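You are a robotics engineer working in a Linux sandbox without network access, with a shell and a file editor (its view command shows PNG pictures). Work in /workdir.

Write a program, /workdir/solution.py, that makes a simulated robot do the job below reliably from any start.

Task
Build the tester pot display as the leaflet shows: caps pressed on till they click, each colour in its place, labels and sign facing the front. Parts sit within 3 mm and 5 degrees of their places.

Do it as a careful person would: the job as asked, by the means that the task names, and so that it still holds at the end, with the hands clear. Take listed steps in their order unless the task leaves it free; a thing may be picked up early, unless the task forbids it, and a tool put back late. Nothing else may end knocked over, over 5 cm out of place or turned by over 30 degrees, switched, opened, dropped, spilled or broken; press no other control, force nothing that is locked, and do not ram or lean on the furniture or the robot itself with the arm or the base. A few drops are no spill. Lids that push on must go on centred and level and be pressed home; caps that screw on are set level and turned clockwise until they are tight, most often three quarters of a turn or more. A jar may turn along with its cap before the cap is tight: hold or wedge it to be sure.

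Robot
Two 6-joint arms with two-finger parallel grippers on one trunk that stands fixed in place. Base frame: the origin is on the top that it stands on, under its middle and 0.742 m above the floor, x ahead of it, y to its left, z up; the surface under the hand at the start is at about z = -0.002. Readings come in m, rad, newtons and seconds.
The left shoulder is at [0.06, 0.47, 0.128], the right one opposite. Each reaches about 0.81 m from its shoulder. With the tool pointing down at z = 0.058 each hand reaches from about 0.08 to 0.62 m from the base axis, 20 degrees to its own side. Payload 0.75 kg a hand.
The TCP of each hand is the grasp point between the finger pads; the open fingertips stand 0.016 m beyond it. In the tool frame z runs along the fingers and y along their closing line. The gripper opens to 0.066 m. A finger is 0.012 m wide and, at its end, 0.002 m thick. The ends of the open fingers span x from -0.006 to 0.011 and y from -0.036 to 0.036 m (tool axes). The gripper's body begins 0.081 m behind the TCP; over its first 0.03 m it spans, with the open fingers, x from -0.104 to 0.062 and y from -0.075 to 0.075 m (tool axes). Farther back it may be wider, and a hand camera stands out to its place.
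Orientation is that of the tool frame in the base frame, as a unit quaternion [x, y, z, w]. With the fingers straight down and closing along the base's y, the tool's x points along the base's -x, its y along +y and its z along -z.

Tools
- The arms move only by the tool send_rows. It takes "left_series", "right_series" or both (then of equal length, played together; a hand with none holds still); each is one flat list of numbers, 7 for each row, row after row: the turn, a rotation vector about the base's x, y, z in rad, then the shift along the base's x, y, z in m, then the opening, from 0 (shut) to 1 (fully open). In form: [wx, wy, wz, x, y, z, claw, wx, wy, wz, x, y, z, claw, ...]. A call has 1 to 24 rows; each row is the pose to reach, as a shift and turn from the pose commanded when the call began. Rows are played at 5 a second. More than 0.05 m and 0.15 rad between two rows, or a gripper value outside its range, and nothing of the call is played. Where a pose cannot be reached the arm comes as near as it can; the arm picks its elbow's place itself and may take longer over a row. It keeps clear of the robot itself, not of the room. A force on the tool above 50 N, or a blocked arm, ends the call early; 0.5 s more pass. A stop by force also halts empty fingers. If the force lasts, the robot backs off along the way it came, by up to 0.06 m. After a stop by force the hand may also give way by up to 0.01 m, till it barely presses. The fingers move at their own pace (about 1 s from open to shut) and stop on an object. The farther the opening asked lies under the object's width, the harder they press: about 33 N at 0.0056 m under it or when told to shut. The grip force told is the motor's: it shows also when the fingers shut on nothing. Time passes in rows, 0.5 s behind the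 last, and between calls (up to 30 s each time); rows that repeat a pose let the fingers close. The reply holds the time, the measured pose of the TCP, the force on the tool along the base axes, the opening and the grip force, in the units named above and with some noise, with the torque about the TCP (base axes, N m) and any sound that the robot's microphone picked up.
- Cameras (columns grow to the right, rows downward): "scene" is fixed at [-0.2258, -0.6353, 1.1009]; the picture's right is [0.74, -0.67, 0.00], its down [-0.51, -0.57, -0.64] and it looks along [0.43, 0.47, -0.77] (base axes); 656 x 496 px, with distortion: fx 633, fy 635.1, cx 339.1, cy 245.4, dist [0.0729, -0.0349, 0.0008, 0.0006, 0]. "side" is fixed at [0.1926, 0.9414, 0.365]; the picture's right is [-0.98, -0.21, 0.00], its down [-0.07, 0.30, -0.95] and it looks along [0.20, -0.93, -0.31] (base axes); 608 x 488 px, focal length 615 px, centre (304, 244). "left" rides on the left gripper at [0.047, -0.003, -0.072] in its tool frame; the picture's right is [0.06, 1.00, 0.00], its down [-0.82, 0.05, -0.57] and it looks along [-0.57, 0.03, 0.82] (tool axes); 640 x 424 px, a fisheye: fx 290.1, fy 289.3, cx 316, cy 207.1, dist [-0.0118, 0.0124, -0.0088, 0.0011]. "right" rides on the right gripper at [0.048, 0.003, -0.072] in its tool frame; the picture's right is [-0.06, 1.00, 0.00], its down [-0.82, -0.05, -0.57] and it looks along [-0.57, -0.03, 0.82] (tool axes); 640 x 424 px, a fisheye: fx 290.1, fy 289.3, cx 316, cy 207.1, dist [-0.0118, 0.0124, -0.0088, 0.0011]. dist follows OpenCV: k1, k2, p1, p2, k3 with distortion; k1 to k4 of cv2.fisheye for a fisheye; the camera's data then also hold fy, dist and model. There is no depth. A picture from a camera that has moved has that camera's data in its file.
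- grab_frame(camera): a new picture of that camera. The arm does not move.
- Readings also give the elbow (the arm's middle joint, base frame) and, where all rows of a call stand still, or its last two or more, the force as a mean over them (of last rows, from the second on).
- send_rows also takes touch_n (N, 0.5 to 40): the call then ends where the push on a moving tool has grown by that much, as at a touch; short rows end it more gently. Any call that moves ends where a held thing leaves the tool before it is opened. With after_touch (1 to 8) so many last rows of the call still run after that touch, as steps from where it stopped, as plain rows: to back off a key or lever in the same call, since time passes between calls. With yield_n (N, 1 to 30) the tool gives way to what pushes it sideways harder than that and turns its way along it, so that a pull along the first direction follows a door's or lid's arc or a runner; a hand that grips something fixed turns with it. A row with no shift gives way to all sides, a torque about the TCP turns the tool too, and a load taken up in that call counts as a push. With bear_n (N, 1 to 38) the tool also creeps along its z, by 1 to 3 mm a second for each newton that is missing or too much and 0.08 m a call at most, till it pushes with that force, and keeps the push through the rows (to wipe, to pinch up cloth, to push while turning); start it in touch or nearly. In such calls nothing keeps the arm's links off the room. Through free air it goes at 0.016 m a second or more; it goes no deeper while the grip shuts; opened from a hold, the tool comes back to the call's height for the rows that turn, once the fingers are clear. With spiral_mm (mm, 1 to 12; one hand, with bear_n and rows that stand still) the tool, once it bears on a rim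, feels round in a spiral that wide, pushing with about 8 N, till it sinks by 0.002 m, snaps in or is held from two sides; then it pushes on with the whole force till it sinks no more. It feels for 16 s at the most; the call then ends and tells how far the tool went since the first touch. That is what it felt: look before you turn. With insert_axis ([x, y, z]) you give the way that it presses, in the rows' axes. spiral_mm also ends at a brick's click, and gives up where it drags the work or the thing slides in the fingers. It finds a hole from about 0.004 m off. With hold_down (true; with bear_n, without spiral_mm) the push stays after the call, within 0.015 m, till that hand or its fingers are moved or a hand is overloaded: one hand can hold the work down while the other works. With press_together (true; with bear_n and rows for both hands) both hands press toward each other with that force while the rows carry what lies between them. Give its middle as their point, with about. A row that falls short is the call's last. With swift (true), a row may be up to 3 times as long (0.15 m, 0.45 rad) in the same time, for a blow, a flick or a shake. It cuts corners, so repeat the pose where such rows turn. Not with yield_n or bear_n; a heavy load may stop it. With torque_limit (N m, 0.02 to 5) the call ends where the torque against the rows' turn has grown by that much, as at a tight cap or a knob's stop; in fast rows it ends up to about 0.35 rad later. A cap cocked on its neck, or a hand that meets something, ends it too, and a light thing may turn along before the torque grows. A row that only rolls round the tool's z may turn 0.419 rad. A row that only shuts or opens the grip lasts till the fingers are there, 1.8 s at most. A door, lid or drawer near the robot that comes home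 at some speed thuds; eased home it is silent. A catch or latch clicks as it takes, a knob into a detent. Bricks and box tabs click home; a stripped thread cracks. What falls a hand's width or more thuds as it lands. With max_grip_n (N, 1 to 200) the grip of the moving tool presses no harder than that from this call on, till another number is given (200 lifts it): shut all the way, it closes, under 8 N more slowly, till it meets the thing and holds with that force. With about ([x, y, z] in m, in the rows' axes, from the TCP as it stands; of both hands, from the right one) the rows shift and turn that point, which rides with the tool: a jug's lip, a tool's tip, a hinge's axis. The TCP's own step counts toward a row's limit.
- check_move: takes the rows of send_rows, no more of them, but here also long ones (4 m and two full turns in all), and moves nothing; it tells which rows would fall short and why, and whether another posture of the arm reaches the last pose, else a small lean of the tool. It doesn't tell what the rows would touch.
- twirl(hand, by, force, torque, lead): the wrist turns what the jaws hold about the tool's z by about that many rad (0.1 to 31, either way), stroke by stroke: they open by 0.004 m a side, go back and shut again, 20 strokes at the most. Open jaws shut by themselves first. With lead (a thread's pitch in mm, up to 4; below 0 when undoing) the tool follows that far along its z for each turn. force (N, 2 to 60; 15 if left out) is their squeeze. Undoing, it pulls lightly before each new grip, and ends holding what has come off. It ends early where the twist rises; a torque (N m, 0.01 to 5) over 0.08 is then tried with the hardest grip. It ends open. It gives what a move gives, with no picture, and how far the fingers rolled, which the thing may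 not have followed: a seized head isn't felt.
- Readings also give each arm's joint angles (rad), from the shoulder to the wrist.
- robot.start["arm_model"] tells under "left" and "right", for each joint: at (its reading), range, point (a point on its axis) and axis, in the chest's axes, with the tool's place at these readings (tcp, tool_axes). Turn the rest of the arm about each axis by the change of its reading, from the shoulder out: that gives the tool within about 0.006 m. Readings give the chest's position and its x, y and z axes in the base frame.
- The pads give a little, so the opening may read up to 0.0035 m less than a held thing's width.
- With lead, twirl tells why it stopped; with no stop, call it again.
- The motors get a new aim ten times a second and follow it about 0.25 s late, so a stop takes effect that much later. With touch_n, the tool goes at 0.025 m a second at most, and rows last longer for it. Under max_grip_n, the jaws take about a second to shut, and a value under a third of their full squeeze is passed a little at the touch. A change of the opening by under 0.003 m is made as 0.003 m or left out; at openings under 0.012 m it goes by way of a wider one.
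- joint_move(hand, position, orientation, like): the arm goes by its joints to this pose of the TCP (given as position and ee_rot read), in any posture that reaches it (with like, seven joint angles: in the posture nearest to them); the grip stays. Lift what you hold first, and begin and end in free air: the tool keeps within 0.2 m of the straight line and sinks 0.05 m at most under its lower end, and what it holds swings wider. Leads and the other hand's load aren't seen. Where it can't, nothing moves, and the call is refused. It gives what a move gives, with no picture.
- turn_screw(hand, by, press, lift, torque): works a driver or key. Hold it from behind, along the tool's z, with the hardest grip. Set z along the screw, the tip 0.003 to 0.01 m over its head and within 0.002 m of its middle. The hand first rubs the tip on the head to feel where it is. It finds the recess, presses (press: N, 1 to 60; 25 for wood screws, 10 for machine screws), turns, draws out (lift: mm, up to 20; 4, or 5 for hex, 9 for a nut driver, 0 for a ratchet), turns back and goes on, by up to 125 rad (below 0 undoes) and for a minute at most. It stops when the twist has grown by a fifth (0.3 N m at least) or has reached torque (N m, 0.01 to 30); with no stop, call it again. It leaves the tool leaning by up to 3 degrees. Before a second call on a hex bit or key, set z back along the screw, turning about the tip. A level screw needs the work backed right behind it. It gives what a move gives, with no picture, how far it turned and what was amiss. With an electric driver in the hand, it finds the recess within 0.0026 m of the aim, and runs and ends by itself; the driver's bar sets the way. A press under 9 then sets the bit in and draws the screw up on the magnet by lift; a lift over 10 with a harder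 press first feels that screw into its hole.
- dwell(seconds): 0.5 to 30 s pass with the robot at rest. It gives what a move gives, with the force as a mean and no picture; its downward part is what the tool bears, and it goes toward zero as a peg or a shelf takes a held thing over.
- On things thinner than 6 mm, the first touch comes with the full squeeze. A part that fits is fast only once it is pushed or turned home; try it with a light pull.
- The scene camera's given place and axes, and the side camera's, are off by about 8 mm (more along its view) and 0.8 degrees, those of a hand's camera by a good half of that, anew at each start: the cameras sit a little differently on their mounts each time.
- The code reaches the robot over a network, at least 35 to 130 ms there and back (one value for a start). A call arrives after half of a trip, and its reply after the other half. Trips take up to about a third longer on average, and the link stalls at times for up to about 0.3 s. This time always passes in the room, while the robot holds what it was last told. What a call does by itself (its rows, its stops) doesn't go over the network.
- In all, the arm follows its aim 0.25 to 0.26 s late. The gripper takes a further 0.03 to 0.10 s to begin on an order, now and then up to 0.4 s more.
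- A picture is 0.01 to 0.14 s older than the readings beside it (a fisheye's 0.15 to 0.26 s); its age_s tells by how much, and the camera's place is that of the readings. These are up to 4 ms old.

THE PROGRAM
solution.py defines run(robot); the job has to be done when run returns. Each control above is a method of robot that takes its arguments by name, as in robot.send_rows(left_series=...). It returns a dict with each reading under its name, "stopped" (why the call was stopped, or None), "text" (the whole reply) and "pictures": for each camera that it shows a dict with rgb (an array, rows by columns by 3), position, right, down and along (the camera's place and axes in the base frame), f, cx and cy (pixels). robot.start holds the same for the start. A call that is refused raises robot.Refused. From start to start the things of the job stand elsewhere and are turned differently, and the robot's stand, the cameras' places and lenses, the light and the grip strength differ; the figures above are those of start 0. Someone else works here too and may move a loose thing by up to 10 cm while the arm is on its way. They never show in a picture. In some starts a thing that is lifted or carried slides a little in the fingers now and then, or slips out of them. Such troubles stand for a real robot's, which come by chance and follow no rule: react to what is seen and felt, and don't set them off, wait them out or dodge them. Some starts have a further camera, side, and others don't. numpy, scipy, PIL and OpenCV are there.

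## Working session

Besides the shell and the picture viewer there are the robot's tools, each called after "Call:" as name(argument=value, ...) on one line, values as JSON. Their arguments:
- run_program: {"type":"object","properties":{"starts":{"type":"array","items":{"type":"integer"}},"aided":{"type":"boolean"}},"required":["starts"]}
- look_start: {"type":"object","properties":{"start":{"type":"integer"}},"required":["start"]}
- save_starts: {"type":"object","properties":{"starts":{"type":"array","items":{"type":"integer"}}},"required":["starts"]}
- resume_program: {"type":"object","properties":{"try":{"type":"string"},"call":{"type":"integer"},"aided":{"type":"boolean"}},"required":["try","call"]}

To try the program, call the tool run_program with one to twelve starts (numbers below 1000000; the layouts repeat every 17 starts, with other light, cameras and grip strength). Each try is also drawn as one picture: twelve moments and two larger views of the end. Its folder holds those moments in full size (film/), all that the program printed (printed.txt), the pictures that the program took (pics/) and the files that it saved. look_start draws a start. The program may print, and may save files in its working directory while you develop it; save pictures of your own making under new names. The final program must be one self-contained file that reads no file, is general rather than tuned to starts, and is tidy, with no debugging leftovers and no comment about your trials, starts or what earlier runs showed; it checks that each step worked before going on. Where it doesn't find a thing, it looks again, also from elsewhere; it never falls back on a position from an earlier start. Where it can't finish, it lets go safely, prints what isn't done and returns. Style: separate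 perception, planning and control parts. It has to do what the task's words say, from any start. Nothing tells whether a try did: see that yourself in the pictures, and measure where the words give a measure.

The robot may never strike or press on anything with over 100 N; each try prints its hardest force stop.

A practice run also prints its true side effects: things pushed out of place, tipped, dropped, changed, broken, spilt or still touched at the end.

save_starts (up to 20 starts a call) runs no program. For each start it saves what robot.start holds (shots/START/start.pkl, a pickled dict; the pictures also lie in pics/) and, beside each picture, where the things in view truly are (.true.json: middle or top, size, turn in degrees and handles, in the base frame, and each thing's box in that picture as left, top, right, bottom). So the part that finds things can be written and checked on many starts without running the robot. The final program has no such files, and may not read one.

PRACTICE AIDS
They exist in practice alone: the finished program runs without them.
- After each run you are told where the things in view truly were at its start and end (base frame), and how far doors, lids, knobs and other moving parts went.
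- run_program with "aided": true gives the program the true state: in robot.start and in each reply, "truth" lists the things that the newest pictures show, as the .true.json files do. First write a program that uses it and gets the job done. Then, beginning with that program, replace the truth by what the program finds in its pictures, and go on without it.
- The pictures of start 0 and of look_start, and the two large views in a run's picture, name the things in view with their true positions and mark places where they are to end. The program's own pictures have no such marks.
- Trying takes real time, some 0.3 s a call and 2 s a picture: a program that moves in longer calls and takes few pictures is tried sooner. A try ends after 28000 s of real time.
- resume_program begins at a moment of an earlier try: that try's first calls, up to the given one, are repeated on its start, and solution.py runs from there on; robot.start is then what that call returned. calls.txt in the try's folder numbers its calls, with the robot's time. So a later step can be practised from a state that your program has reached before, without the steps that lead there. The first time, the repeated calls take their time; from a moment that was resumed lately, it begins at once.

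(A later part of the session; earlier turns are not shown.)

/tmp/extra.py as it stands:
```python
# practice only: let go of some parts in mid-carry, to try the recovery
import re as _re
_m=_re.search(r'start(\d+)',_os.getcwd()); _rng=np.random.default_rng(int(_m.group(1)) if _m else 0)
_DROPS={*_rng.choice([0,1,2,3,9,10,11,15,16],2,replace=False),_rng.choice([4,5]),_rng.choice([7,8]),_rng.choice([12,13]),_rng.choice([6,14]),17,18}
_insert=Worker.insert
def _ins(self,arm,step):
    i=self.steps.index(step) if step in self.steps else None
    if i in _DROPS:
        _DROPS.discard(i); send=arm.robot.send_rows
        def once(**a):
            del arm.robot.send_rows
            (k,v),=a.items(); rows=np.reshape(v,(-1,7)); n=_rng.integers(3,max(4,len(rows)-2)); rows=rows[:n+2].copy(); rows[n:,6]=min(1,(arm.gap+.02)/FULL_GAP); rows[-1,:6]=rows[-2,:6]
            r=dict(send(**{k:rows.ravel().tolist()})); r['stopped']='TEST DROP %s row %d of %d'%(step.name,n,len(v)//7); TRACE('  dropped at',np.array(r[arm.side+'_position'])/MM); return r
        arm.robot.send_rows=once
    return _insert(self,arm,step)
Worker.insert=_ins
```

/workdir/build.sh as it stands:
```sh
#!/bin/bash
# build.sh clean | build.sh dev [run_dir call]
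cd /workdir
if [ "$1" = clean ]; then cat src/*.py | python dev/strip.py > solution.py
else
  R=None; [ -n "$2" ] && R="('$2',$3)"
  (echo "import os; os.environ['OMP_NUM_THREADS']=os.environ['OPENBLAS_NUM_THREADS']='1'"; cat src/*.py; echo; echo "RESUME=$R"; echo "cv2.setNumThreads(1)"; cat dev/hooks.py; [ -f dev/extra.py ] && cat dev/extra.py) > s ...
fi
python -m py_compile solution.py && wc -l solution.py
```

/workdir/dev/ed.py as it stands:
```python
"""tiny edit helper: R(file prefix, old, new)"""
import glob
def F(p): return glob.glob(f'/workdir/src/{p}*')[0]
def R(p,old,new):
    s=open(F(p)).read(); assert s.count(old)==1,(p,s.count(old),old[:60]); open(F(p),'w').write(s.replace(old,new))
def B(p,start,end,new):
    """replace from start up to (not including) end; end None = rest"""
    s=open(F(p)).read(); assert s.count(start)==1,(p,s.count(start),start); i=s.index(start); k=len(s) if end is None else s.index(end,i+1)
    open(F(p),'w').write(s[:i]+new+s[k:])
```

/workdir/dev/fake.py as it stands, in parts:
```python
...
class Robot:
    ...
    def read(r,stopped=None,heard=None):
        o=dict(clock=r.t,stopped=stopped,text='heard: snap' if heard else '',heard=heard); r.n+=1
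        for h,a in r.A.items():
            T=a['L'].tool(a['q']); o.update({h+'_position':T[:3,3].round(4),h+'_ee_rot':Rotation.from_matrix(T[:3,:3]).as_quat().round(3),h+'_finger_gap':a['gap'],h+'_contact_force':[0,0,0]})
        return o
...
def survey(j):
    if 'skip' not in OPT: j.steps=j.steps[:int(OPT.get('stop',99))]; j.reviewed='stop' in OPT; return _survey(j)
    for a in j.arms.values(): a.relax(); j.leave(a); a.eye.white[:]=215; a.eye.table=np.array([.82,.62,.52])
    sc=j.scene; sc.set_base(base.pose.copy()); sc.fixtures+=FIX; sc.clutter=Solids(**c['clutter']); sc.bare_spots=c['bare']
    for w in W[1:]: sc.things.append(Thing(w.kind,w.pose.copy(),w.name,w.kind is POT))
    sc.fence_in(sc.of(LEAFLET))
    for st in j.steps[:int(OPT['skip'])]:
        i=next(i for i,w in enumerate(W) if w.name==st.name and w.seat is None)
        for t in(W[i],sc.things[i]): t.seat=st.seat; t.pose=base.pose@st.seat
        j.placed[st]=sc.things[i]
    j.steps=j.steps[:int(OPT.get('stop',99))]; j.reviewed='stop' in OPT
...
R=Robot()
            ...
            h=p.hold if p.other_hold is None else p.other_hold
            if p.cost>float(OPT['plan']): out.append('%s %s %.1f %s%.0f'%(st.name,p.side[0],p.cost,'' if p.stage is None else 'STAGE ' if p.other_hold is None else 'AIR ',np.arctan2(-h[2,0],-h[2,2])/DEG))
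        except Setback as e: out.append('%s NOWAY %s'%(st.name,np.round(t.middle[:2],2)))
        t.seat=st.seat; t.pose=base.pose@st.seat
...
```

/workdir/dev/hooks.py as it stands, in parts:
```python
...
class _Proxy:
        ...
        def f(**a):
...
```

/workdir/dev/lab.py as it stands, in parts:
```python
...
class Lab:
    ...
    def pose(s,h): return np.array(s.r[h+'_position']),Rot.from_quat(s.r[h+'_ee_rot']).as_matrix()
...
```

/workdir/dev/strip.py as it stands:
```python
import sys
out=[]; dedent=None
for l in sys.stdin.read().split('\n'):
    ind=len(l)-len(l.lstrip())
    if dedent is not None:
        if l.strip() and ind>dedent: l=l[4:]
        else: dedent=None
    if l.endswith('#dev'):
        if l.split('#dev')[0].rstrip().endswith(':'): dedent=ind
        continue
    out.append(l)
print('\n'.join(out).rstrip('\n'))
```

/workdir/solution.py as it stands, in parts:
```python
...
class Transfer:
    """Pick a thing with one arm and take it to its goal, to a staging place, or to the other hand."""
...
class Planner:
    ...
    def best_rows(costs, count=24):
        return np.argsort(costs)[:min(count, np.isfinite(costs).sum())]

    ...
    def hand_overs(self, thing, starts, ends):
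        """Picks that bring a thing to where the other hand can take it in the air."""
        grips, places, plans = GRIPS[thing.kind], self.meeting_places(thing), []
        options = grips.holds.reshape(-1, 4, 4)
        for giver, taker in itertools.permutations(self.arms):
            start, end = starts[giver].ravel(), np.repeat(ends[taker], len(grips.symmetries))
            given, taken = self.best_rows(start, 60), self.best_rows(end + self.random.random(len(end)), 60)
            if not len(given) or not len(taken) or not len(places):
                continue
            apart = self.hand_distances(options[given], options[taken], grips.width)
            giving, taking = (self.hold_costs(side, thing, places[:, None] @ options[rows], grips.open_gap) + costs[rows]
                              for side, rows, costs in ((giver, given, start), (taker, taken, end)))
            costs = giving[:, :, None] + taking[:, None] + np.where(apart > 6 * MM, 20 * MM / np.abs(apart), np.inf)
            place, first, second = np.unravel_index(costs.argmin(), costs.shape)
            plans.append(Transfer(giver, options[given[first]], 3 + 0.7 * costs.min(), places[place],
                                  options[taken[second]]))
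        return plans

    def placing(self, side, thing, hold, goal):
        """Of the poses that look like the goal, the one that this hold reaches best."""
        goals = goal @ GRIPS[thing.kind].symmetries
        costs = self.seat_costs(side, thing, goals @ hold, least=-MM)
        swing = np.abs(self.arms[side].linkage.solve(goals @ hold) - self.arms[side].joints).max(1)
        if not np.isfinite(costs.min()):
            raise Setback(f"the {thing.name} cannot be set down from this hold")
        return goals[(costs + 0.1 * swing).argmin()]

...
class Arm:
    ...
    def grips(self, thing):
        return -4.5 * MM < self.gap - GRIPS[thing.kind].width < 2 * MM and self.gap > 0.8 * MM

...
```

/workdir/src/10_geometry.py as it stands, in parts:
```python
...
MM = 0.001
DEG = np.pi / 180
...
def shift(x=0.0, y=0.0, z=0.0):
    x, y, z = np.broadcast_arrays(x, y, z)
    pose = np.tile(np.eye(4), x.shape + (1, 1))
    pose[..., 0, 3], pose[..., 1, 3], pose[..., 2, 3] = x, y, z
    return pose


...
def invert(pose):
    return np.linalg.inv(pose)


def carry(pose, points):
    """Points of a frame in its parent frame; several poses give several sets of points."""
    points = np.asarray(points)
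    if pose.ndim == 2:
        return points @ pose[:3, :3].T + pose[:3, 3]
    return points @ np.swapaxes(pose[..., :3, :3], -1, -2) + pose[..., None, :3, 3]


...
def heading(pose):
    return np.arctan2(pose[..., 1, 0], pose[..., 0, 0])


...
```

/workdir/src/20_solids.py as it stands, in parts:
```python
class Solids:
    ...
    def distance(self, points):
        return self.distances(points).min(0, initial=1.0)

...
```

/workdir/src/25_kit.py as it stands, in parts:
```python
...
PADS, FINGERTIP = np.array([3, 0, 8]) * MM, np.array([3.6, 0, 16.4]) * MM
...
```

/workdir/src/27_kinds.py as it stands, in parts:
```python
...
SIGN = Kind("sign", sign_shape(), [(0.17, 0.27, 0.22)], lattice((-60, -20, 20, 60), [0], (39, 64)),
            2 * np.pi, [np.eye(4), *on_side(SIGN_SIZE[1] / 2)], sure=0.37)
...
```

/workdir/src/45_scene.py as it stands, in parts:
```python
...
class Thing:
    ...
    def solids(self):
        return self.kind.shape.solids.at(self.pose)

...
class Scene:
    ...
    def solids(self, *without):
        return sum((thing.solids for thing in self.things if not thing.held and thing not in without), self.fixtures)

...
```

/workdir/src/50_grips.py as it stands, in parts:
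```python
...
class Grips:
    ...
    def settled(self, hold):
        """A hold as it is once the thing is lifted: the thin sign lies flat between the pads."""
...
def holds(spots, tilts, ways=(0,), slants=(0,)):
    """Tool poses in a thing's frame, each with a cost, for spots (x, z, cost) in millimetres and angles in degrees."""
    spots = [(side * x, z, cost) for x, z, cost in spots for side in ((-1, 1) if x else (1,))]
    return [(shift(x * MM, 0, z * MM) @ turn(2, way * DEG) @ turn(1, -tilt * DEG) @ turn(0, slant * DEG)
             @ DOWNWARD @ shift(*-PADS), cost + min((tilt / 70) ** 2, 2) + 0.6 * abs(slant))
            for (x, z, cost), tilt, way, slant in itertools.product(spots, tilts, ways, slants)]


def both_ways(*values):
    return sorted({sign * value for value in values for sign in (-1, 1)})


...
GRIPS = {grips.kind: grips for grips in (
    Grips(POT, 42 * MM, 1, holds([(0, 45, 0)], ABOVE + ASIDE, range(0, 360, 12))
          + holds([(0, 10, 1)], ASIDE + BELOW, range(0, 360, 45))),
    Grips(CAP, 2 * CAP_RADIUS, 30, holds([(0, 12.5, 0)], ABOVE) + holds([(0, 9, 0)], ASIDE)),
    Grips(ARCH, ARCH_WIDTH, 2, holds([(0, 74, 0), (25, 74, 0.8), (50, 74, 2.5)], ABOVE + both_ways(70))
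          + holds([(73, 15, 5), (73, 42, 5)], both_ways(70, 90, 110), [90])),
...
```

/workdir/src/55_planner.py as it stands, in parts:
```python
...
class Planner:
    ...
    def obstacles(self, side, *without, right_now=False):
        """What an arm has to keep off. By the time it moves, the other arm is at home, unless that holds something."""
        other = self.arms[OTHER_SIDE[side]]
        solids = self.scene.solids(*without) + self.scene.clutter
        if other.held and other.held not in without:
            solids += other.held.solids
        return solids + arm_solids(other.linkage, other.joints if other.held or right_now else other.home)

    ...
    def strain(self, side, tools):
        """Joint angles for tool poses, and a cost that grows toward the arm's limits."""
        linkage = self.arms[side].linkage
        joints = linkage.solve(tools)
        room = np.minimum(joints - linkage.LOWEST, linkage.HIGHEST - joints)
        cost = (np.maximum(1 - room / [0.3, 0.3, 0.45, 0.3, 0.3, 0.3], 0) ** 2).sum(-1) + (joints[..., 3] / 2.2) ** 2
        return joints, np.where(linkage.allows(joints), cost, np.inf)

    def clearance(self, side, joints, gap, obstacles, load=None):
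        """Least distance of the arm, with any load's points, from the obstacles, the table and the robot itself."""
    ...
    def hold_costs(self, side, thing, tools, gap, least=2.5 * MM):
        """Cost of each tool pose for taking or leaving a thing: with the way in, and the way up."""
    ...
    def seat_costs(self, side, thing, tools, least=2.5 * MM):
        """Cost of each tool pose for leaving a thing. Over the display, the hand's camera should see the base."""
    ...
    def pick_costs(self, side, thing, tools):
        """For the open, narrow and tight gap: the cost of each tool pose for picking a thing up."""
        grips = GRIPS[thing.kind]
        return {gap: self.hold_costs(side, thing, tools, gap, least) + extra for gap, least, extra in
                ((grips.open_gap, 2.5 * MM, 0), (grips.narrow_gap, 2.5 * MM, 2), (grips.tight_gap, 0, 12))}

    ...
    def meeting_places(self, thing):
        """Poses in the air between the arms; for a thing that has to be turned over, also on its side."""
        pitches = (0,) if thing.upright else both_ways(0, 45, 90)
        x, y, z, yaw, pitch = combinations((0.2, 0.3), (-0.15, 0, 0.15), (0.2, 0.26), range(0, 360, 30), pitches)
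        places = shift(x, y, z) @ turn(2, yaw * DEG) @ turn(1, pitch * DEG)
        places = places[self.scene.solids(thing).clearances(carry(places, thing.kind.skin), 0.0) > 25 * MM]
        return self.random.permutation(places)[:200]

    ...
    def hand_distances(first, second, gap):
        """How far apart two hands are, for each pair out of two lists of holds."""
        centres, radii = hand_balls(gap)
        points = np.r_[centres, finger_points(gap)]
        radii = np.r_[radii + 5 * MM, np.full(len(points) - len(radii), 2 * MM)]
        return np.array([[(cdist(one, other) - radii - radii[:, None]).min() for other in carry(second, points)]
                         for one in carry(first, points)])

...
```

```bash
cd /workdir/dev; cat > e_.py <<'EOF'
from ed import *
R('50','both_ways(0, 4, 8))),','both_ways(0, 4, 8, 13, 19, 25))),')
EOF
python e_.py; sed -i "s/np.round(t.middle\[:2\],2))/np.round(t.middle[:2]*1e3))/; s/np.arctan2(-h\[2,0\],-h\[2,2\])\/DEG))/np.arctan2(-h[2,0],-h[2,2])\/DEG)+' slant %.0f at %s'%(np.arcsin(p.hold[2,1])\/DEG,np.round(t.middle[:2]*1e3)))/" fake.py; cd ..; ./build.sh dev; for i in 4 13 17 28 45 62 67; do echo "$((i%17)) rand=$i plan=5 tag=r$i"; done | xargs -P2 -I{} bash -c 'echo "{}" $(python /workdir/dev/fake.py {} 2>&1 | tail -1)'; cat dev/hooks.py | cut -c1-200; grep -A12 "STEP sign" runs/040_start55/trace.txt | grep -v "    >" | head -14 | cut -c1-150; grep -B3 "STEP sign" runs/040_start55/trace.txt | head -4
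```

```text
2904 solution.py
13 rand=13 plan=5 tag=r13 7s sign NOWAY [ 647.0 -259.0]
4 rand=4 plan=5 tag=r4 8s sign r 18.0 -22 slant -23 at [ 700.0 -328.0]
11 rand=28 plan=5 tag=r28 6s sign r 8.3 AIR 20 slant 0 at [ 659.0 -251.0]
0 rand=17 plan=5 tag=r17 7s sign r 9.5 -0 slant 13 at [ 684.0 -433.0]
11 rand=62 plan=5 tag=r62 7s sign r 25.2 45 slant 18 at [ 642.0 -283.0]
11 rand=45 plan=5 tag=r45 8s sign r 8.0 AIR -55 slant 0 at [ 629.0 -311.0]
16 rand=67 plan=5 tag=r67 8s short shelf NOWAY [ 97.0 -418.0]
"""exec'd at the end of the dev build: tracing, snapshots, resume"""
import pickle as _pk, time as _time, io as _io, os as _os
np.set_printoptions(linewidth=220,suppress=True,precision=1,floatmode='fixed')
DBG=[]; UNITS=freedom(1,1,1,1,1,1); _S=dict(n=0,truth=None,clock=0,job=None,looks=[],log=None,T=None)
def _fmt(a):
    if isinstance(a,np.ndarray): return '['+' '.join('%.1f'%x for x in a.ravel())+']'
    if isinstance(a,tuple): return '('+' '.join('%.2f'%x if isinstance(x,(float,np.floating)) else str(x) for x in a)+')'
    return str(a)
def TRACE(*a,thing=None):
    if _S['log'] is None: _S['log']=open('trace.txt','w',buffering=1)
    _S['log'].write('%d %.0fs '%(_S['n'],_S['clock'])+' '.join(map(_fmt,a))+'\n')
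_KINDS={k.name:k for k in [BASE,POT,CAP,ARCH,SIGN,RACK,CUP,LEAFLET,*POSTS.values(),*SHELVES.values()]}
class _P(_pk.Pickler):
    def persistent_id(s,o):
        if isinstance(o,Kind): return ('kind',o.name)
        if isinstance(o,type) and globals().get(o.__name__) is o: return ('class',o.__name__)
        if isinstance(o,_Proxy): return ('robot',0)
        if type(o).__name__=='method': return ('big',0)
        if isinstance(o,Lens): return ('lens',[s for s,a in _S['job'].arms.items() if a.eye.lens is o][0])
        if isinstance(o,np.ndarray) and o.size>100000: return ('big',0)
def _load(f,robot=None,lenses=None):
    class U(_pk.Unpickler):
        def persistent_load(s,p): return _KINDS[p[1]] if p[0]=='kind' else globals()[p[1]] if p[0]=='class' else robot if p[0]=='robot' else lenses[p[1]] if p[0]=='lens' else None
    job=U(open(f,'rb')).load()
    for a in job.arms.values():
        a.eye.__dict__.setdefault('table',np.array([.75,.62,.47])); a.eye.masks={}; a.eye.disc=np.uint8(a.eye.lens.rays[...,2]>np.cos(Lens.FIELD))*255
    return job
def SNAPSHOT(job,tag='step'):
    _os.makedirs('snap',exist_ok=True)
    with open('snap/%s%04d.pkl'%(tag,_S['n']),'wb') as f: _P(f).dump(job)
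    if tag=='step': TRACE('snapshot cpu %.0f'%_time.process_time())
def RESTORE(job):
    if RESUME:
        f='/workdir/runs/%s/snap/step%04d.pkl'%RESUME
        job=_load(f if _os.path.exists(f) else f.replace('/step','/look'),job.arms['left'].robot,{s:a.eye.lens for s,a in job.arms.items()}); _S['n']=RESUME[1]
        fresh=leaflet_steps(); job.placed={fresh[job.steps.index(k)]:v for k,v in job.placed.items()}; job.steps=fresh; job.tries=Counter()
    _S['job']=job; return job
class _Proxy:
    def __init__(s,r):
        s._r=r; s.start=dict(r.start); s.Refused=r.Refused
        if RESUME:
            import json
            f='/workdir/runs/%s/lenses.pkl'%RESUME[0]
            P=_pk.load(open(f,'rb')) if _os.path.exists(f) else _pk.load(open('/workdir/shots/%s/start.pkl'%RESUME[0].split('start')[1],'rb'))['pictures']
            s.start['pictures']={h:dict(P[h],rgb=np.zeros((424,640,3),np.uint8)) for h in('left','right')}
        _pk.dump({h:{k:v for k,v in s.start['pictures'][h].items() if k!='rgb'} for h in('left','right')},open('lenses.pkl','wb'))
    def __getattr__(s,k):
        def f(**a):
            _S['n']+=1; r=getattr(s._r,k)(**a); _S['clock']=r.get('clock',_S['clock'])
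            extra=[l for l in r['text'].split('\n') if l.strip() and not l.startswith(('left_','right_','chest','clock','left joints allow','right joints allow','stops so far'))]
            if extra and (k!='grab_frame' or _S.get('verbose')): TRACE('    >',k,' | '.join(extra)[:300])
            if _S.get('verbose'): print(_S['n'],k,sorted(set(r)-_S.setdefault('keys',set()))); _S['keys']|=set(r)
            if k=='grab_frame':
                if r.get('truth'): _S['looks'].append((_S['n'],r['truth']))
                if _S['job'].scene.base is not None: SNAPSHOT(_S['job'],'look')
            else:
                _S['last']=r
            return r
        return f
_run=run
def run(robot):
    try: _run(_Proxy(robot))
    finally:
        _pk.dump((robot.start.get('truth'),_S['looks']),open('truth.pkl','wb')); print('cpu %.0f'%_time.process_time())
922 1251s STEP sign right 2.1   tilt 42
928 1264s   track sign score 0.41 (0.91 0.66 0.11) moved [-0.8 -0.4 -0.1 0.0 0.0 0.3]
932 1268s   track sign score 0.38 (0.85 0.63 0.10) moved [0.2 0.1 -0.2 0.0 -0.0 -0.0]
934 1271s   gap 3.1 hold off [-1.6 -0.3 3.2 -0.4 0.4 0.2]
944 1287s   display 0.81 124 [0.4 -1.1 -0.3 -0.1 -0.0 0.1] [0.5 0.4 0.5]
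944 1287s   support 0.89 39 [0.0 -0.0 -0.3 0.0 0.0 0.0]
944 1287s   display 0.83 321 [-0.2 0.6 -0.1 0.4 -0.0 -0.1] [0.5 0.5 0.4]
944 1287s   support 0.85 253 [-0.3 -0.4 0.1 -0.0 0.1 0.1]
944 1287s   front 0.53 0.53 0.19 0.19 0.25 0.25 116 [0.4 0.0 1.2 0.0 -0.3 -0.0]
944 1287s   held 0.83 35 [-0.0 0.0 0.0 -0.0 0.0 0.1]
950 1293s   display 0.84 124 [-0.2 0.3 -0.2 -0.2 -0.0 0.0] [0.5 0.4 0.4]
950 1293s   support 0.89 44 [0.0 0.1 -0.2 0.0 0.0 0.0]
950 1293s   display 0.82 321 [-0.0 0.9 -0.1 0.5 -0.0 -0.1] [0.5 0.5 0.4]
922 1251s   display 0.77 387 [-0.0 0.1 0.0 0.1 0.0 0.0] [0.4 0.3 0.3]
922 1251s   misfit arch 0.75 173 [0.7 0.2 0.4 0.1 -0.7 0.0] 1.6
922 1251s snapshot cpu 65
922 1251s STEP sign right 2.1   tilt 42
```

```bash
cd /workdir/dev; python - <<'EOF'
s=open('fake.py').read()
s=s.replace("""        t.seat=st.seat; t.pose=base.pose@st.seat
    print('%.0fs'""","""        if 'why' in OPT and t.name==OPT['why']:
            P=j.planner; g=GRIPS[t.kind]; print(heading(t.pose)/DEG,'near',sorted((round(o.solids.distance(carry(t.pose,t.kind.skin)).min()/MM),o.name) for o in j.scene.things if o is not t)[:3],invert(G)@np.r_[t.middle,1])
            for side in j.arms:
                T=(t.pose@g.holds).reshape(-1,4,4); q,cc=P.strain(side,T); ok=np.isfinite(cc); up=np.isfinite(P.strain(side,shift(z=P.RISE)@T)[1]); bk=np.isfinite(P.strain(side,T@shift(z=-P.BACK_OFF))[1])
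                cl=P.clearance(side,q[ok],g.narrow_gap,P.obstacles(side,t)) if ok.any() else np.zeros(1)
                print(side,'reach',ok.sum(),(ok&up).sum(),(ok&up&bk).sum(),'best clearance',np.sort(cl)[-3:]/MM,'starts',np.isfinite(P.hold_costs(side,t,T,g.narrow_gap)).sum(),'ends',np.isfinite(P.seat_costs(side,t,base.pose@st.seat@g.settled(g.holds))).sum())
        t.seat=st.seat; t.pose=base.pose@st.seat
    print('%.0fs'""")
open('fake.py','w').write(s)
EOF
for i in 13 62; do python fake.py $((i%17)) rand=$i plan=5 why=sign; done
```

```text
leaflet [0.6 0.1] -84 base [0.3 0.1] 164
-106.6197265048524 near [(64, 'leaflet'), (88, 'rack'), (149, 'cup')] [0.3 0.0 0.0 1.0]
left reach 0 0 0 best clearance [0.0] starts 0 ends 427
right reach 384 355 352 best clearance [30.0 30.0 30.0] starts 295 ends 1
6s sign NOWAY [ 647.0 -259.0]
leaflet [0.6 0.1] -85 base [0.4 0.1] 100
-97.88496011569345 near [(57, 'leaflet'), (141, 'rack'), (170, 'cup')] [0.3 0.0 0.0 1.0]
left reach 0 0 0 best clearance [0.0] starts 0 ends 504
right reach 417 371 367 best clearance [30.0 30.0 30.0] starts 302 ends 236
7s sign r 25.2 45 slant 18 at [ 642.0 -283.0]
```

```bash
cd /workdir/dev; python - <<'EOF'
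s=open('fake.py').read()
s=s.replace("""        t.seat=st.seat; t.pose=base.pose@st.seat
    print('%.0fs'""","""        if 'x' in OPT and t.name==OPT['x']: exec(open('/workdir/dev/x_.py').read())
        t.seat=st.seat; t.pose=base.pose@st.seat
    print('%.0fs'""")
open('fake.py','w').write(s)
EOF
cat > x_.py <<'EOF'
P=j.planner; g=GRIPS[t.kind]; H=g.holds[:,0]
def nm(h): return '(%d t%.0f w%d s%.0f)'%(round(carry(h,PADS)[0]*1e3),np.arctan2(-h[0,2],-h[2,2])/DEG,h[1,1]<0,np.arcsin(h[1,2])/DEG)
sc=np.min([*P.pick_costs('right',t,t.pose@H).values()],0)+g.costs; en=P.seat_costs('left',t,base.pose@st.seat@g.settled(H))+g.costs
a=np.argsort(sc)[:np.isfinite(sc).sum()]; b=[i for i in np.argsort(en) if np.isfinite(en[i]) and abs(H[i][1,2])<.01]
print('starts',*['%s %.1f'%(nm(H[i]),sc[i]) for i in a[:24]]); print('ends',len(b),*['%s %.1f'%(nm(H[i]),en[i]) for i in b[:60]])
S=g.settled(H); ap=P.hand_distances(S[a],H[b],g.width); pl=P.meeting_places(t); print('apart',(ap>.006).sum(),(ap[:60]>.006).sum(),len(pl))
gi=P.hold_costs('right',t,pl[:,None]@S[a],g.open_gap)+sc[a]; ta=P.hold_costs('left',t,pl[:,None]@H[b],g.open_gap)+en[b]
C=gi[:,:,None]+ta[:,None]+np.where(ap>.006,.02/np.abs(ap),np.inf); p_,f_,s_=np.unravel_index(C.argmin(),C.shape); print(C.min(),f_,s_,nm(H[a[f_]]),nm(H[b[s_]]),pl[p_][:3,3])
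EOF
for i in 13 62; do python fake.py $((i%17)) rand=$i plan=5 x=sign; done
```

```text
leaflet [0.6 0.1] -84 base [0.3 0.1] 164
starts (0 t30 w0 s0) 0.5 (0 t30 w1 s0) 0.5 (0 t42 w1 s0) 0.8 (0 t42 w0 s0) 0.8 (30 t20 w0 s0) 0.9 (30 t30 w1 s0) 0.9 (30 t30 w0 s0) 0.9 (30 t20 w1 s0) 1.0 (30 t42 w1 s0) 1.3 (30 t42 w0 s0) 1.3 (-30 t42 w0 s0) 1.3 (-30 t42 w1 s0) 1.3 (0 t55 w1 s0) 1.4 (0 t55 w0 s0) 1.4 (-30 t30 w0 s0) 1.7 (60 t20 w0 s0) 1.7 (60 t20 w1 s0) 1.7 (30 t55 w1 s0) 1.9 (30 t55 w0 s0) 1.9 (60 t30 w1 s0) 1.9 (60 t30 w0 s0) 1.9 (60 t10 w0 s0) 1.9 (-30 t30 w1 s0) 2.1 (60 t10 w1 s0) 2.1
ends 45 (0 t20 w0 s0) 0.2 (0 t20 w1 s0) 0.3 (0 t30 w0 s0) 0.4 (0 t30 w1 s0) 0.6 (30 t20 w1 s0) 0.7 (30 t20 w0 s0) 0.7 (0 t42 w0 s0) 0.8 (-30 t30 w0 s0) 0.9 (30 t30 w0 s0) 0.9 (30 t30 w1 s0) 0.9 (-30 t42 w0 s0) 1.3 (30 t42 w0 s0) 1.3 (30 t10 w0 s0) 1.3 (0 t55 w0 s0) 1.3 (60 t20 w1 s0) 1.7 (60 t20 w0 s0) 1.7 (60 t10 w0 s0) 1.7 (60 t10 w1 s0) 1.8 (30 t55 w0 s0) 1.9 (60 t30 w1 s0) 1.9 (60 t30 w0 s0) 1.9 (-60 t30 w0 s0) 2.1 (-30 t30 w1 s0) 2.1 (0 t70 w0 s0) 2.3 (60 t42 w0 s0) 2.3 (30 t42 w1 s0) 2.5 (0 t42 w1 s0) 2.6 (60 t42 w1 s0) 2.7 (30 t70 w0 s0) 2.8 (60 t55 w0 s0) 2.9 (60 t70 w0 s0) 3.7 (-60 t30 w1 s0) 4.0 (30 t90 w0 s0) 4.3 (-30 t20 w0 s0) 4.4 (30 t10 w1 s0) 4.7 (60 t90 w0 s0) 5.2 (-30 t42 w1 s0) 5.3 (0 t55 w1 s0) 6.3 (30 t55 w1 s0) 6.8 (60 t55 w1 s0) 6.9 (-60 t42 w1 s0) 7.2 (30 t70 w1 s0) 7.7 (60 t70 w1 s0) 8.7 (30 t90 w1 s0) 9.3 (60 t90 w1 s0) 10.2
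apart 571 42 128
9.512913153443685 18 31 (30 t55 w0 s0) (-60 t30 w1 s0) [0.3 0.1 0.2]
8s sign NOWAY [ 647.0 -259.0]
leaflet [0.6 0.1] -85 base [0.4 0.1] 100
starts (0 t30 w0 s0) 0.7 (0 t30 w1 s0) 0.7 (0 t42 w1 s0) 0.8 (0 t42 w0 s0) 0.8 (30 t30 w0 s0) 1.0 (30 t30 w1 s0) 1.0 (30 t20 w0 s0) 1.1 (30 t20 w1 s0) 1.3 (30 t42 w1 s0) 1.3 (-30 t42 w0 s0) 1.4 (0 t55 w1 s0) 1.4 (-30 t42 w1 s0) 1.4 (-30 t30 w0 s0) 1.8 (30 t42 w0 s0) 1.8 (60 t20 w0 s0) 1.8 (60 t20 w1 s0) 1.9 (60 t30 w0 s0) 1.9 (60 t30 w1 s0) 1.9 (-30 t30 w1 s0) 2.1 (60 t10 w0 s0) 2.4 (60 t42 w1 s0) 2.6 (60 t10 w1 s0) 2.7 (0 t30 w0 s4) 2.8 (0 t20 w0 s4) 2.8
ends 52 (0 t20 w1 s0) 0.2 (0 t20 w0 s0) 0.2 (0 t10 w0 s0) 0.2 (0 t30 w0 s0) 0.4 (0 t10 w1 s0) 0.4 (30 t10 w1 s0) 0.5 (30 t10 w0 s0) 0.5 (0 t30 w1 s0) 0.6 (30 t20 w1 s0) 0.7 (30 t20 w0 s0) 0.7 (-30 t20 w0 s0) 0.7 (0 t42 w0 s0) 0.7 (-30 t30 w0 s0) 0.9 (30 t30 w0 s0) 0.9 (-30 t20 w1 s0) 0.9 (30 t30 w1 s0) 0.9 (-30 t42 w0 s0) 1.2 (30 t42 w0 s0) 1.2 (0 t55 w0 s0) 1.3 (60 t10 w1 s0) 1.5 (60 t10 w0 s0) 1.5 (60 t20 w1 s0) 1.7 (60 t20 w0 s0) 1.7 (30 t55 w0 s0) 1.8 (60 t30 w1 s0) 1.9 (60 t30 w0 s0) 1.9 (-60 t30 w0 s0) 1.9 (60 t-0 w0 s0) 2.0 (-30 t30 w1 s0) 2.1 (60 t-0 w1 s0) 2.1 (60 t42 w0 s0) 2.2 (0 t70 w0 s0) 2.4 (30 t42 w1 s0) 2.5 (0 t42 w1 s0) 2.5 (60 t42 w1 s0) 2.7 (60 t55 w0 s0) 2.8 (30 t70 w0 s0) 2.9 (-60 t30 w1 s0) 3.7 (60 t70 w0 s0) 3.8 (30 t90 w0 s0) 4.6 (-60 t20 w0 s0) 5.2 (-30 t42 w1 s0) 5.3 (60 t90 w0 s0) 5.5 (-60 t20 w1 s0) 6.2 (0 t55 w1 s0) 6.3 (30 t55 w1 s0) 6.8 (60 t55 w1 s0) 6.9 (-60 t42 w1 s0) 7.2 (30 t70 w1 s0) 7.8 (60 t70 w1 s0) 8.8 (30 t90 w1 s0) 9.6 (60 t90 w1 s0) 10.5
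apart 976 47 120
10.516659074639536 67 23 (-60 t30 w1 s4) (30 t55 w0 s0) [ 0.3 -0.1  0.2]
9s sign r 25.2 45 slant 18 at [ 642.0 -283.0]
```

```bash
cd /workdir/dev; cp ../solution.py /tmp/sol_before.py; for i in $(seq 0 16); do echo "$i plan=3 tag=r$i"; done | xargs -P2 -I{} bash -c 'echo "{}" $(python /workdir/dev/fake.py {} 2>&1 | tail -1)' | sed 's/plan=3 tag=r[0-9]*//; s/ slant -\?0 at \[[^]]*\]//g' | sort -n > /tmp/b.txt; cat > e_.py <<'EOF'
from ed import *
B('55','''        options = grips.holds.reshape(-1, 4, 4)
        for giver''','    def placing','''        options = grips.holds.reshape(-1, 4, 4)
        aloft = grips.settled(options)
        for giver, taker in itertools.permutations(self.arms):
            start, end = starts[giver].ravel(), np.repeat(ends[taker], len(grips.symmetries))
            given, taken = self.best_rows(start, 200), self.best_rows(end + self.random.random(len(end)), 200)
            apart = self.hand_distances(aloft[given], aloft[taken], grips.width).reshape(len(given), len(taken))
            pairs = start[given, None] + end[taken] + np.where(apart > 6 * MM, 20 * MM / np.abs(apart), np.inf)
            rows, columns = (self.best_rows(pairs.min(axis, initial=np.inf), 70) for axis in (1, 0))
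            if not len(rows) or not len(places):
                continue
            giving, taking = (self.hold_costs(side, thing, places[:, None] @ aloft[chosen], grips.open_gap)
                              for side, chosen in ((giver, given[rows]), (taker, taken[columns])))
            costs = giving[:, :, None] + taking[:, None] + pairs[np.ix_(rows, columns)]
            place, row, column = np.unravel_index(costs.argmin(), costs.shape)
            plans.append(Transfer(giver, options[given[rows[row]]], 3 + 0.7 * costs.min(), places[place],
                                  aloft[taken[columns[column]]]))
        return plans

''')
EOF
python e_.py; cd ..; ./build.sh dev; cd dev; for i in $(seq 0 16); do echo "$i plan=3 tag=r$i"; done | xargs -P2 -I{} bash -c 'echo "{}" $(python /workdir/dev/fake.py {} 2>&1 | tail -1)' | sed 's/plan=3 tag=r[0-9]*//; s/ slant -\?0 at \[[^]]*\]//g' | sort -n > /tmp/c.txt; paste -d'\n' /tmp/b.txt /tmp/c.txt | cut -c1-200; for i in 4 13 17 28 45 62; do echo "$((i%17)) rand=$i plan=5 tag=r$i"; done | xargs -P2 -I{} bash -c 'echo "{}" $(python /workdir/dev/fake.py {} 2>&1 | tail -1)'
```

```text
2907 solution.py
0  6s cap r 3.9 -42 | sign r 3.5 42
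0  5s cap r 3.9 -42 | sign r 3.5 42
1  6s
1  6s
2  7s
2  7s
3  7s arch l 5.5 AIR -30
3  7s arch l 5.5 AIR -30
4  6s green r 3.3 55 | sign r 3.9 -42 slant 3 at [ 672.0 -423.0]
4  6s green r 3.3 55 | sign r 3.9 -42 slant 3 at [ 672.0 -423.0]
5  7s
5  6s
6  6s cap r 3.3 -42 | sign r 3.5 42
6  6s cap r 3.3 -42 | sign r 3.5 42
7  6s
7  6s
8  8s short shelf r 3.7 STAGE -0 | sign r 4.9 AIR -30
8  10s short shelf r 3.7 STAGE -0 | sign r 4.9 AIR -30
9  6s
9  7s
10  6s
10  6s
11  7s arch l 5.5 AIR -30
11  7s arch l 5.5 AIR -30
12  7s sign r 5.1 AIR -42
12  9s sign r 5.1 AIR -42
13  7s sign r 5.0 AIR -42
13  9s sign r 5.0 AIR -42
14  6s arch l 5.5 AIR -30 | sign r 3.1 10 slant -4 at [ 650.0 -450.0]
14  7s arch l 5.5 AIR -30 | sign r 3.1 10 slant -4 at [ 650.0 -450.0]
15  6s sign r 6.2 AIR -55
15  9s sign r 6.2 AIR -55
16  5s
16  6s
4 rand=4 plan=5 tag=r4 8s sign r 18.0 -22 slant -23 at [ 700.0 -328.0]
13 rand=13 plan=5 tag=r13 9s sign r 9.7 AIR 30 slant 0 at [ 647.0 -259.0]
0 rand=17 plan=5 tag=r17 9s sign r 9.5 -0 slant 13 at [ 684.0 -433.0]
11 rand=28 plan=5 tag=r28 9s sign r 8.3 AIR 20 slant 0 at [ 659.0 -251.0]
11 rand=62 plan=5 tag=r62 9s sign r 10.4 AIR -55 slant -3 at [ 642.0 -283.0]
11 rand=45 plan=5 tag=r45 10s sign r 8.0 AIR -55 slant 0 at [ 629.0 -311.0]
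```

```bash
cd /workdir; cat > dev/extra.py <<'EOF'
_g=GRIPS[SIGN]; _sl=np.abs(np.arcsin(_g.holds[:,0,1,2]))/DEG; _g.costs=np.where(_sl<22,np.inf,_g.costs-0.6*25)
EOF
./build.sh dev 040_start55 922; sed -n 920,925p runs/040_start55/calls.txt | cut -c1-100
```

```text
2908 solution.py
920 1250.2 s joint_move
921 1251.3 s dwell
922 1251.4 s grab_frame
923 1256.5 s send_rows
924 1257.3 s joint_move
925 1261.7 s send_rows
```

Call:
resume_program(try="040_start55", call=922, aided=true)

```text
start 55: the program ran to its end; ended at 1351 s after 66 calls; force stops 0; side effects: none; picture: runs/041_start55/film.png
truly, at the start (base frame, m): display base middle [0.391, -0.112, 0.009], turned -75.0 degrees; short post middle [0.568, -0.556, 0.035], turned 172.0 degrees; short post middle [0.119, -0.307, 0.035], turned 75.0 degrees; long post middle [0.506, -0.522, 0.067], turned -86.0 degrees; long post middle [0.566, -0.518, 0.067], turned -86.0 degrees; long shelf middle [0.147, -0.157, 0.001], turned -120.0 degrees; short shelf middle [0.403, -0.35, 0.001], turned 5.0 degrees; sign arch middle [0.471, 0.179, 0.044], turned -84.0 degrees; header sign middle [0.673, -0.42, 0.036], turned -101.0 degrees; red tester pot middle [0.325, 0.167, 0.022], turned -75.0 degrees; orange tester pot middle [0.391, 0.245, 0.022], turned -127.0 degrees; yellow tester pot middle [0.251, 0.076, 0.022], turned -15.0 degrees; green tester pot middle [0.316, 0.243, 0.022], turned -110.0 degrees; teal tester pot middle [0.236, 0.226, 0.022], turned -47.0 degrees; blue tester pot middle [0.409, 0.085, 0.022], turned -117.0 degrees; purple tester pot middle [0.167, 0.097, 0.022], turned -38.0 degrees
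truly, at the end (base frame, m): display base middle [0.391, -0.112, 0.009], turned -75.0 degrees; short post middle [0.421, -0.212, 0.045], turned -119.0 degrees; short post middle [0.367, -0.009, 0.045], turned -36.0 degrees; long post middle [0.436, -0.024, 0.072], turned 3.0 degrees; long post middle [0.474, -0.165, 0.072], turned -80.0 degrees; long shelf middle [0.394, -0.111, 0.067], turned -75.0 degrees; short shelf middle [0.456, -0.094, 0.117], turned -75.0 degrees; sign arch middle [0.456, -0.095, 0.162], turned -75.0 degrees; header sign middle [0.455, -0.094, 0.225], turned -75.0 degrees; red tester pot middle [0.308, -0.034, 0.042], turned -77.0 degrees; orange tester pot middle [0.324, -0.095, 0.042], turned -75.0 degrees; yellow tester pot middle [0.341, -0.157, 0.042], turned -75.0 degrees; green tester pot middle [0.357, -0.219, 0.042], turned -74.0 degrees; teal tester pot middle [0.378, -0.049, 0.092], turned -75.0 degrees; blue tester pot middle [0.394, -0.11, 0.092], turned -76.0 degrees; purple tester pot middle [0.411, -0.172, 0.092], turned -75.0 degrees
The display is built.
cpu 5
```

```bash
cd /workdir; rm dev/extra.py; grep -v "    >\|snapshot\|display\|support" runs/041_start55/trace.txt | head -24 | cut -c1-150; cd dev; python - <<'EOF'
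import cv2,glob,numpy as np
F=sorted(glob.glob('/workdir/runs/041_start55/film/*.png')); print([f.split('/')[-1] for f in F])
ims=[cv2.resize(cv2.imread(f)[130:400,380:656],None,fx=1.3,fy=1.3) for f in F[:4]+F[-1:]]
cv2.imwrite('/workdir/view/a.png',np.hstack(ims))
EOF
```

```text
922 0s STEP sign right 1.4   tilt 48
928 1264s   track sign score 0.51 (0.75 0.56 0.32) moved [-1.6 -2.2 0.6 -1.1 -0.0 0.1]
932 1268s   track sign score 0.28 (0.55 0.37 0.18) moved [0.3 -3.1 0.2 -0.3 -0.0 -0.1]
935 1272s   gap 3.1 hold off [0.2 -0.0 0.6 -0.4 0.9 -0.2]
946 1290s   front 0.55 0.55 0.20 0.19 0.27 0.26 125 [3.6 0.0 0.7 0.0 -2.9 -0.0]
946 1290s   held 0.79 39 [-0.0 0.0 0.0 -0.0 0.0 0.1]
952 1296s   front 0.56 0.56 0.18 0.18 0.27 0.27 128 [-0.0 0.0 -0.2 0.0 -0.0 0.0]
952 1296s   held 0.82 39 [-0.0 0.0 0.0 -0.0 -0.0 0.1]
953 1297s   lower [-3.0 -0.5 27.8 -3.3 -0.5 17.8] [3.7]
954 1298s   lower [-3.1 -0.4 24.3 -3.5 -0.1 13.9] [0.8]
955 1299s   lower [-3.1 0.1 23.4 -3.5 0.3 13.1] [1.8]
956 1300s   lower [-2.9 0.6 18.4 -3.2 0.4 8.4] [2.6]
957 1300s   lower [1.7 0.6 12.9 1.4 0.3 2.8] [2.3]
958 1301s   lower [1.3 -0.3 5.0 1.2 -0.6 0.7] [-0.8]
959 1302s   lower [0.3 -0.0 -0.1 0.3 -0.5 0.1] [-0.3]
963 1305s   front 0.54 0.54 0.18 0.18 0.25 0.25 107 [0.4 0.0 0.3 0.0 -0.4 0.0]
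963 1305s   held 0.85 38 [-0.0 0.1 0.0 -0.0 -0.0 0.1]
963 1305s   height [-0.2 0.7]
969 1312s   misfit sign 0.92 59 [-0.1 -0.0 0.1 0.1 -0.6 0.0] 1.2
986 1344s   misfit red 0.84 92 [0.1 -0.4 -0.1 -0.1 0.3 0.0] 0.5
986 1344s   misfit orange 0.85 139 [-1.3 0.3 0.2 0.1 0.4 -0.0] 1.3
986 1344s   misfit yellow 0.86 144 [-0.9 0.2 0.2 0.3 0.2 -0.0] 0.9
986 1344s   misfit green 0.89 111 [-0.8 0.3 -0.1 -0.1 -0.5 -0.0] 1.4
986 1344s   misfit short post 0.57 8 [0.4 -0.4 -0.0 0.4 0.4 -0.0] 1.3
['00_0s.png', '01_48s.png', '02_80s.png', '03_130s.png', '04_213s.png', '05_305s.png', '06_490s.png', '07_636s.png', '08_786s.png', '09_968s.png', '10_1135s.png', '11_1351s.png']
```

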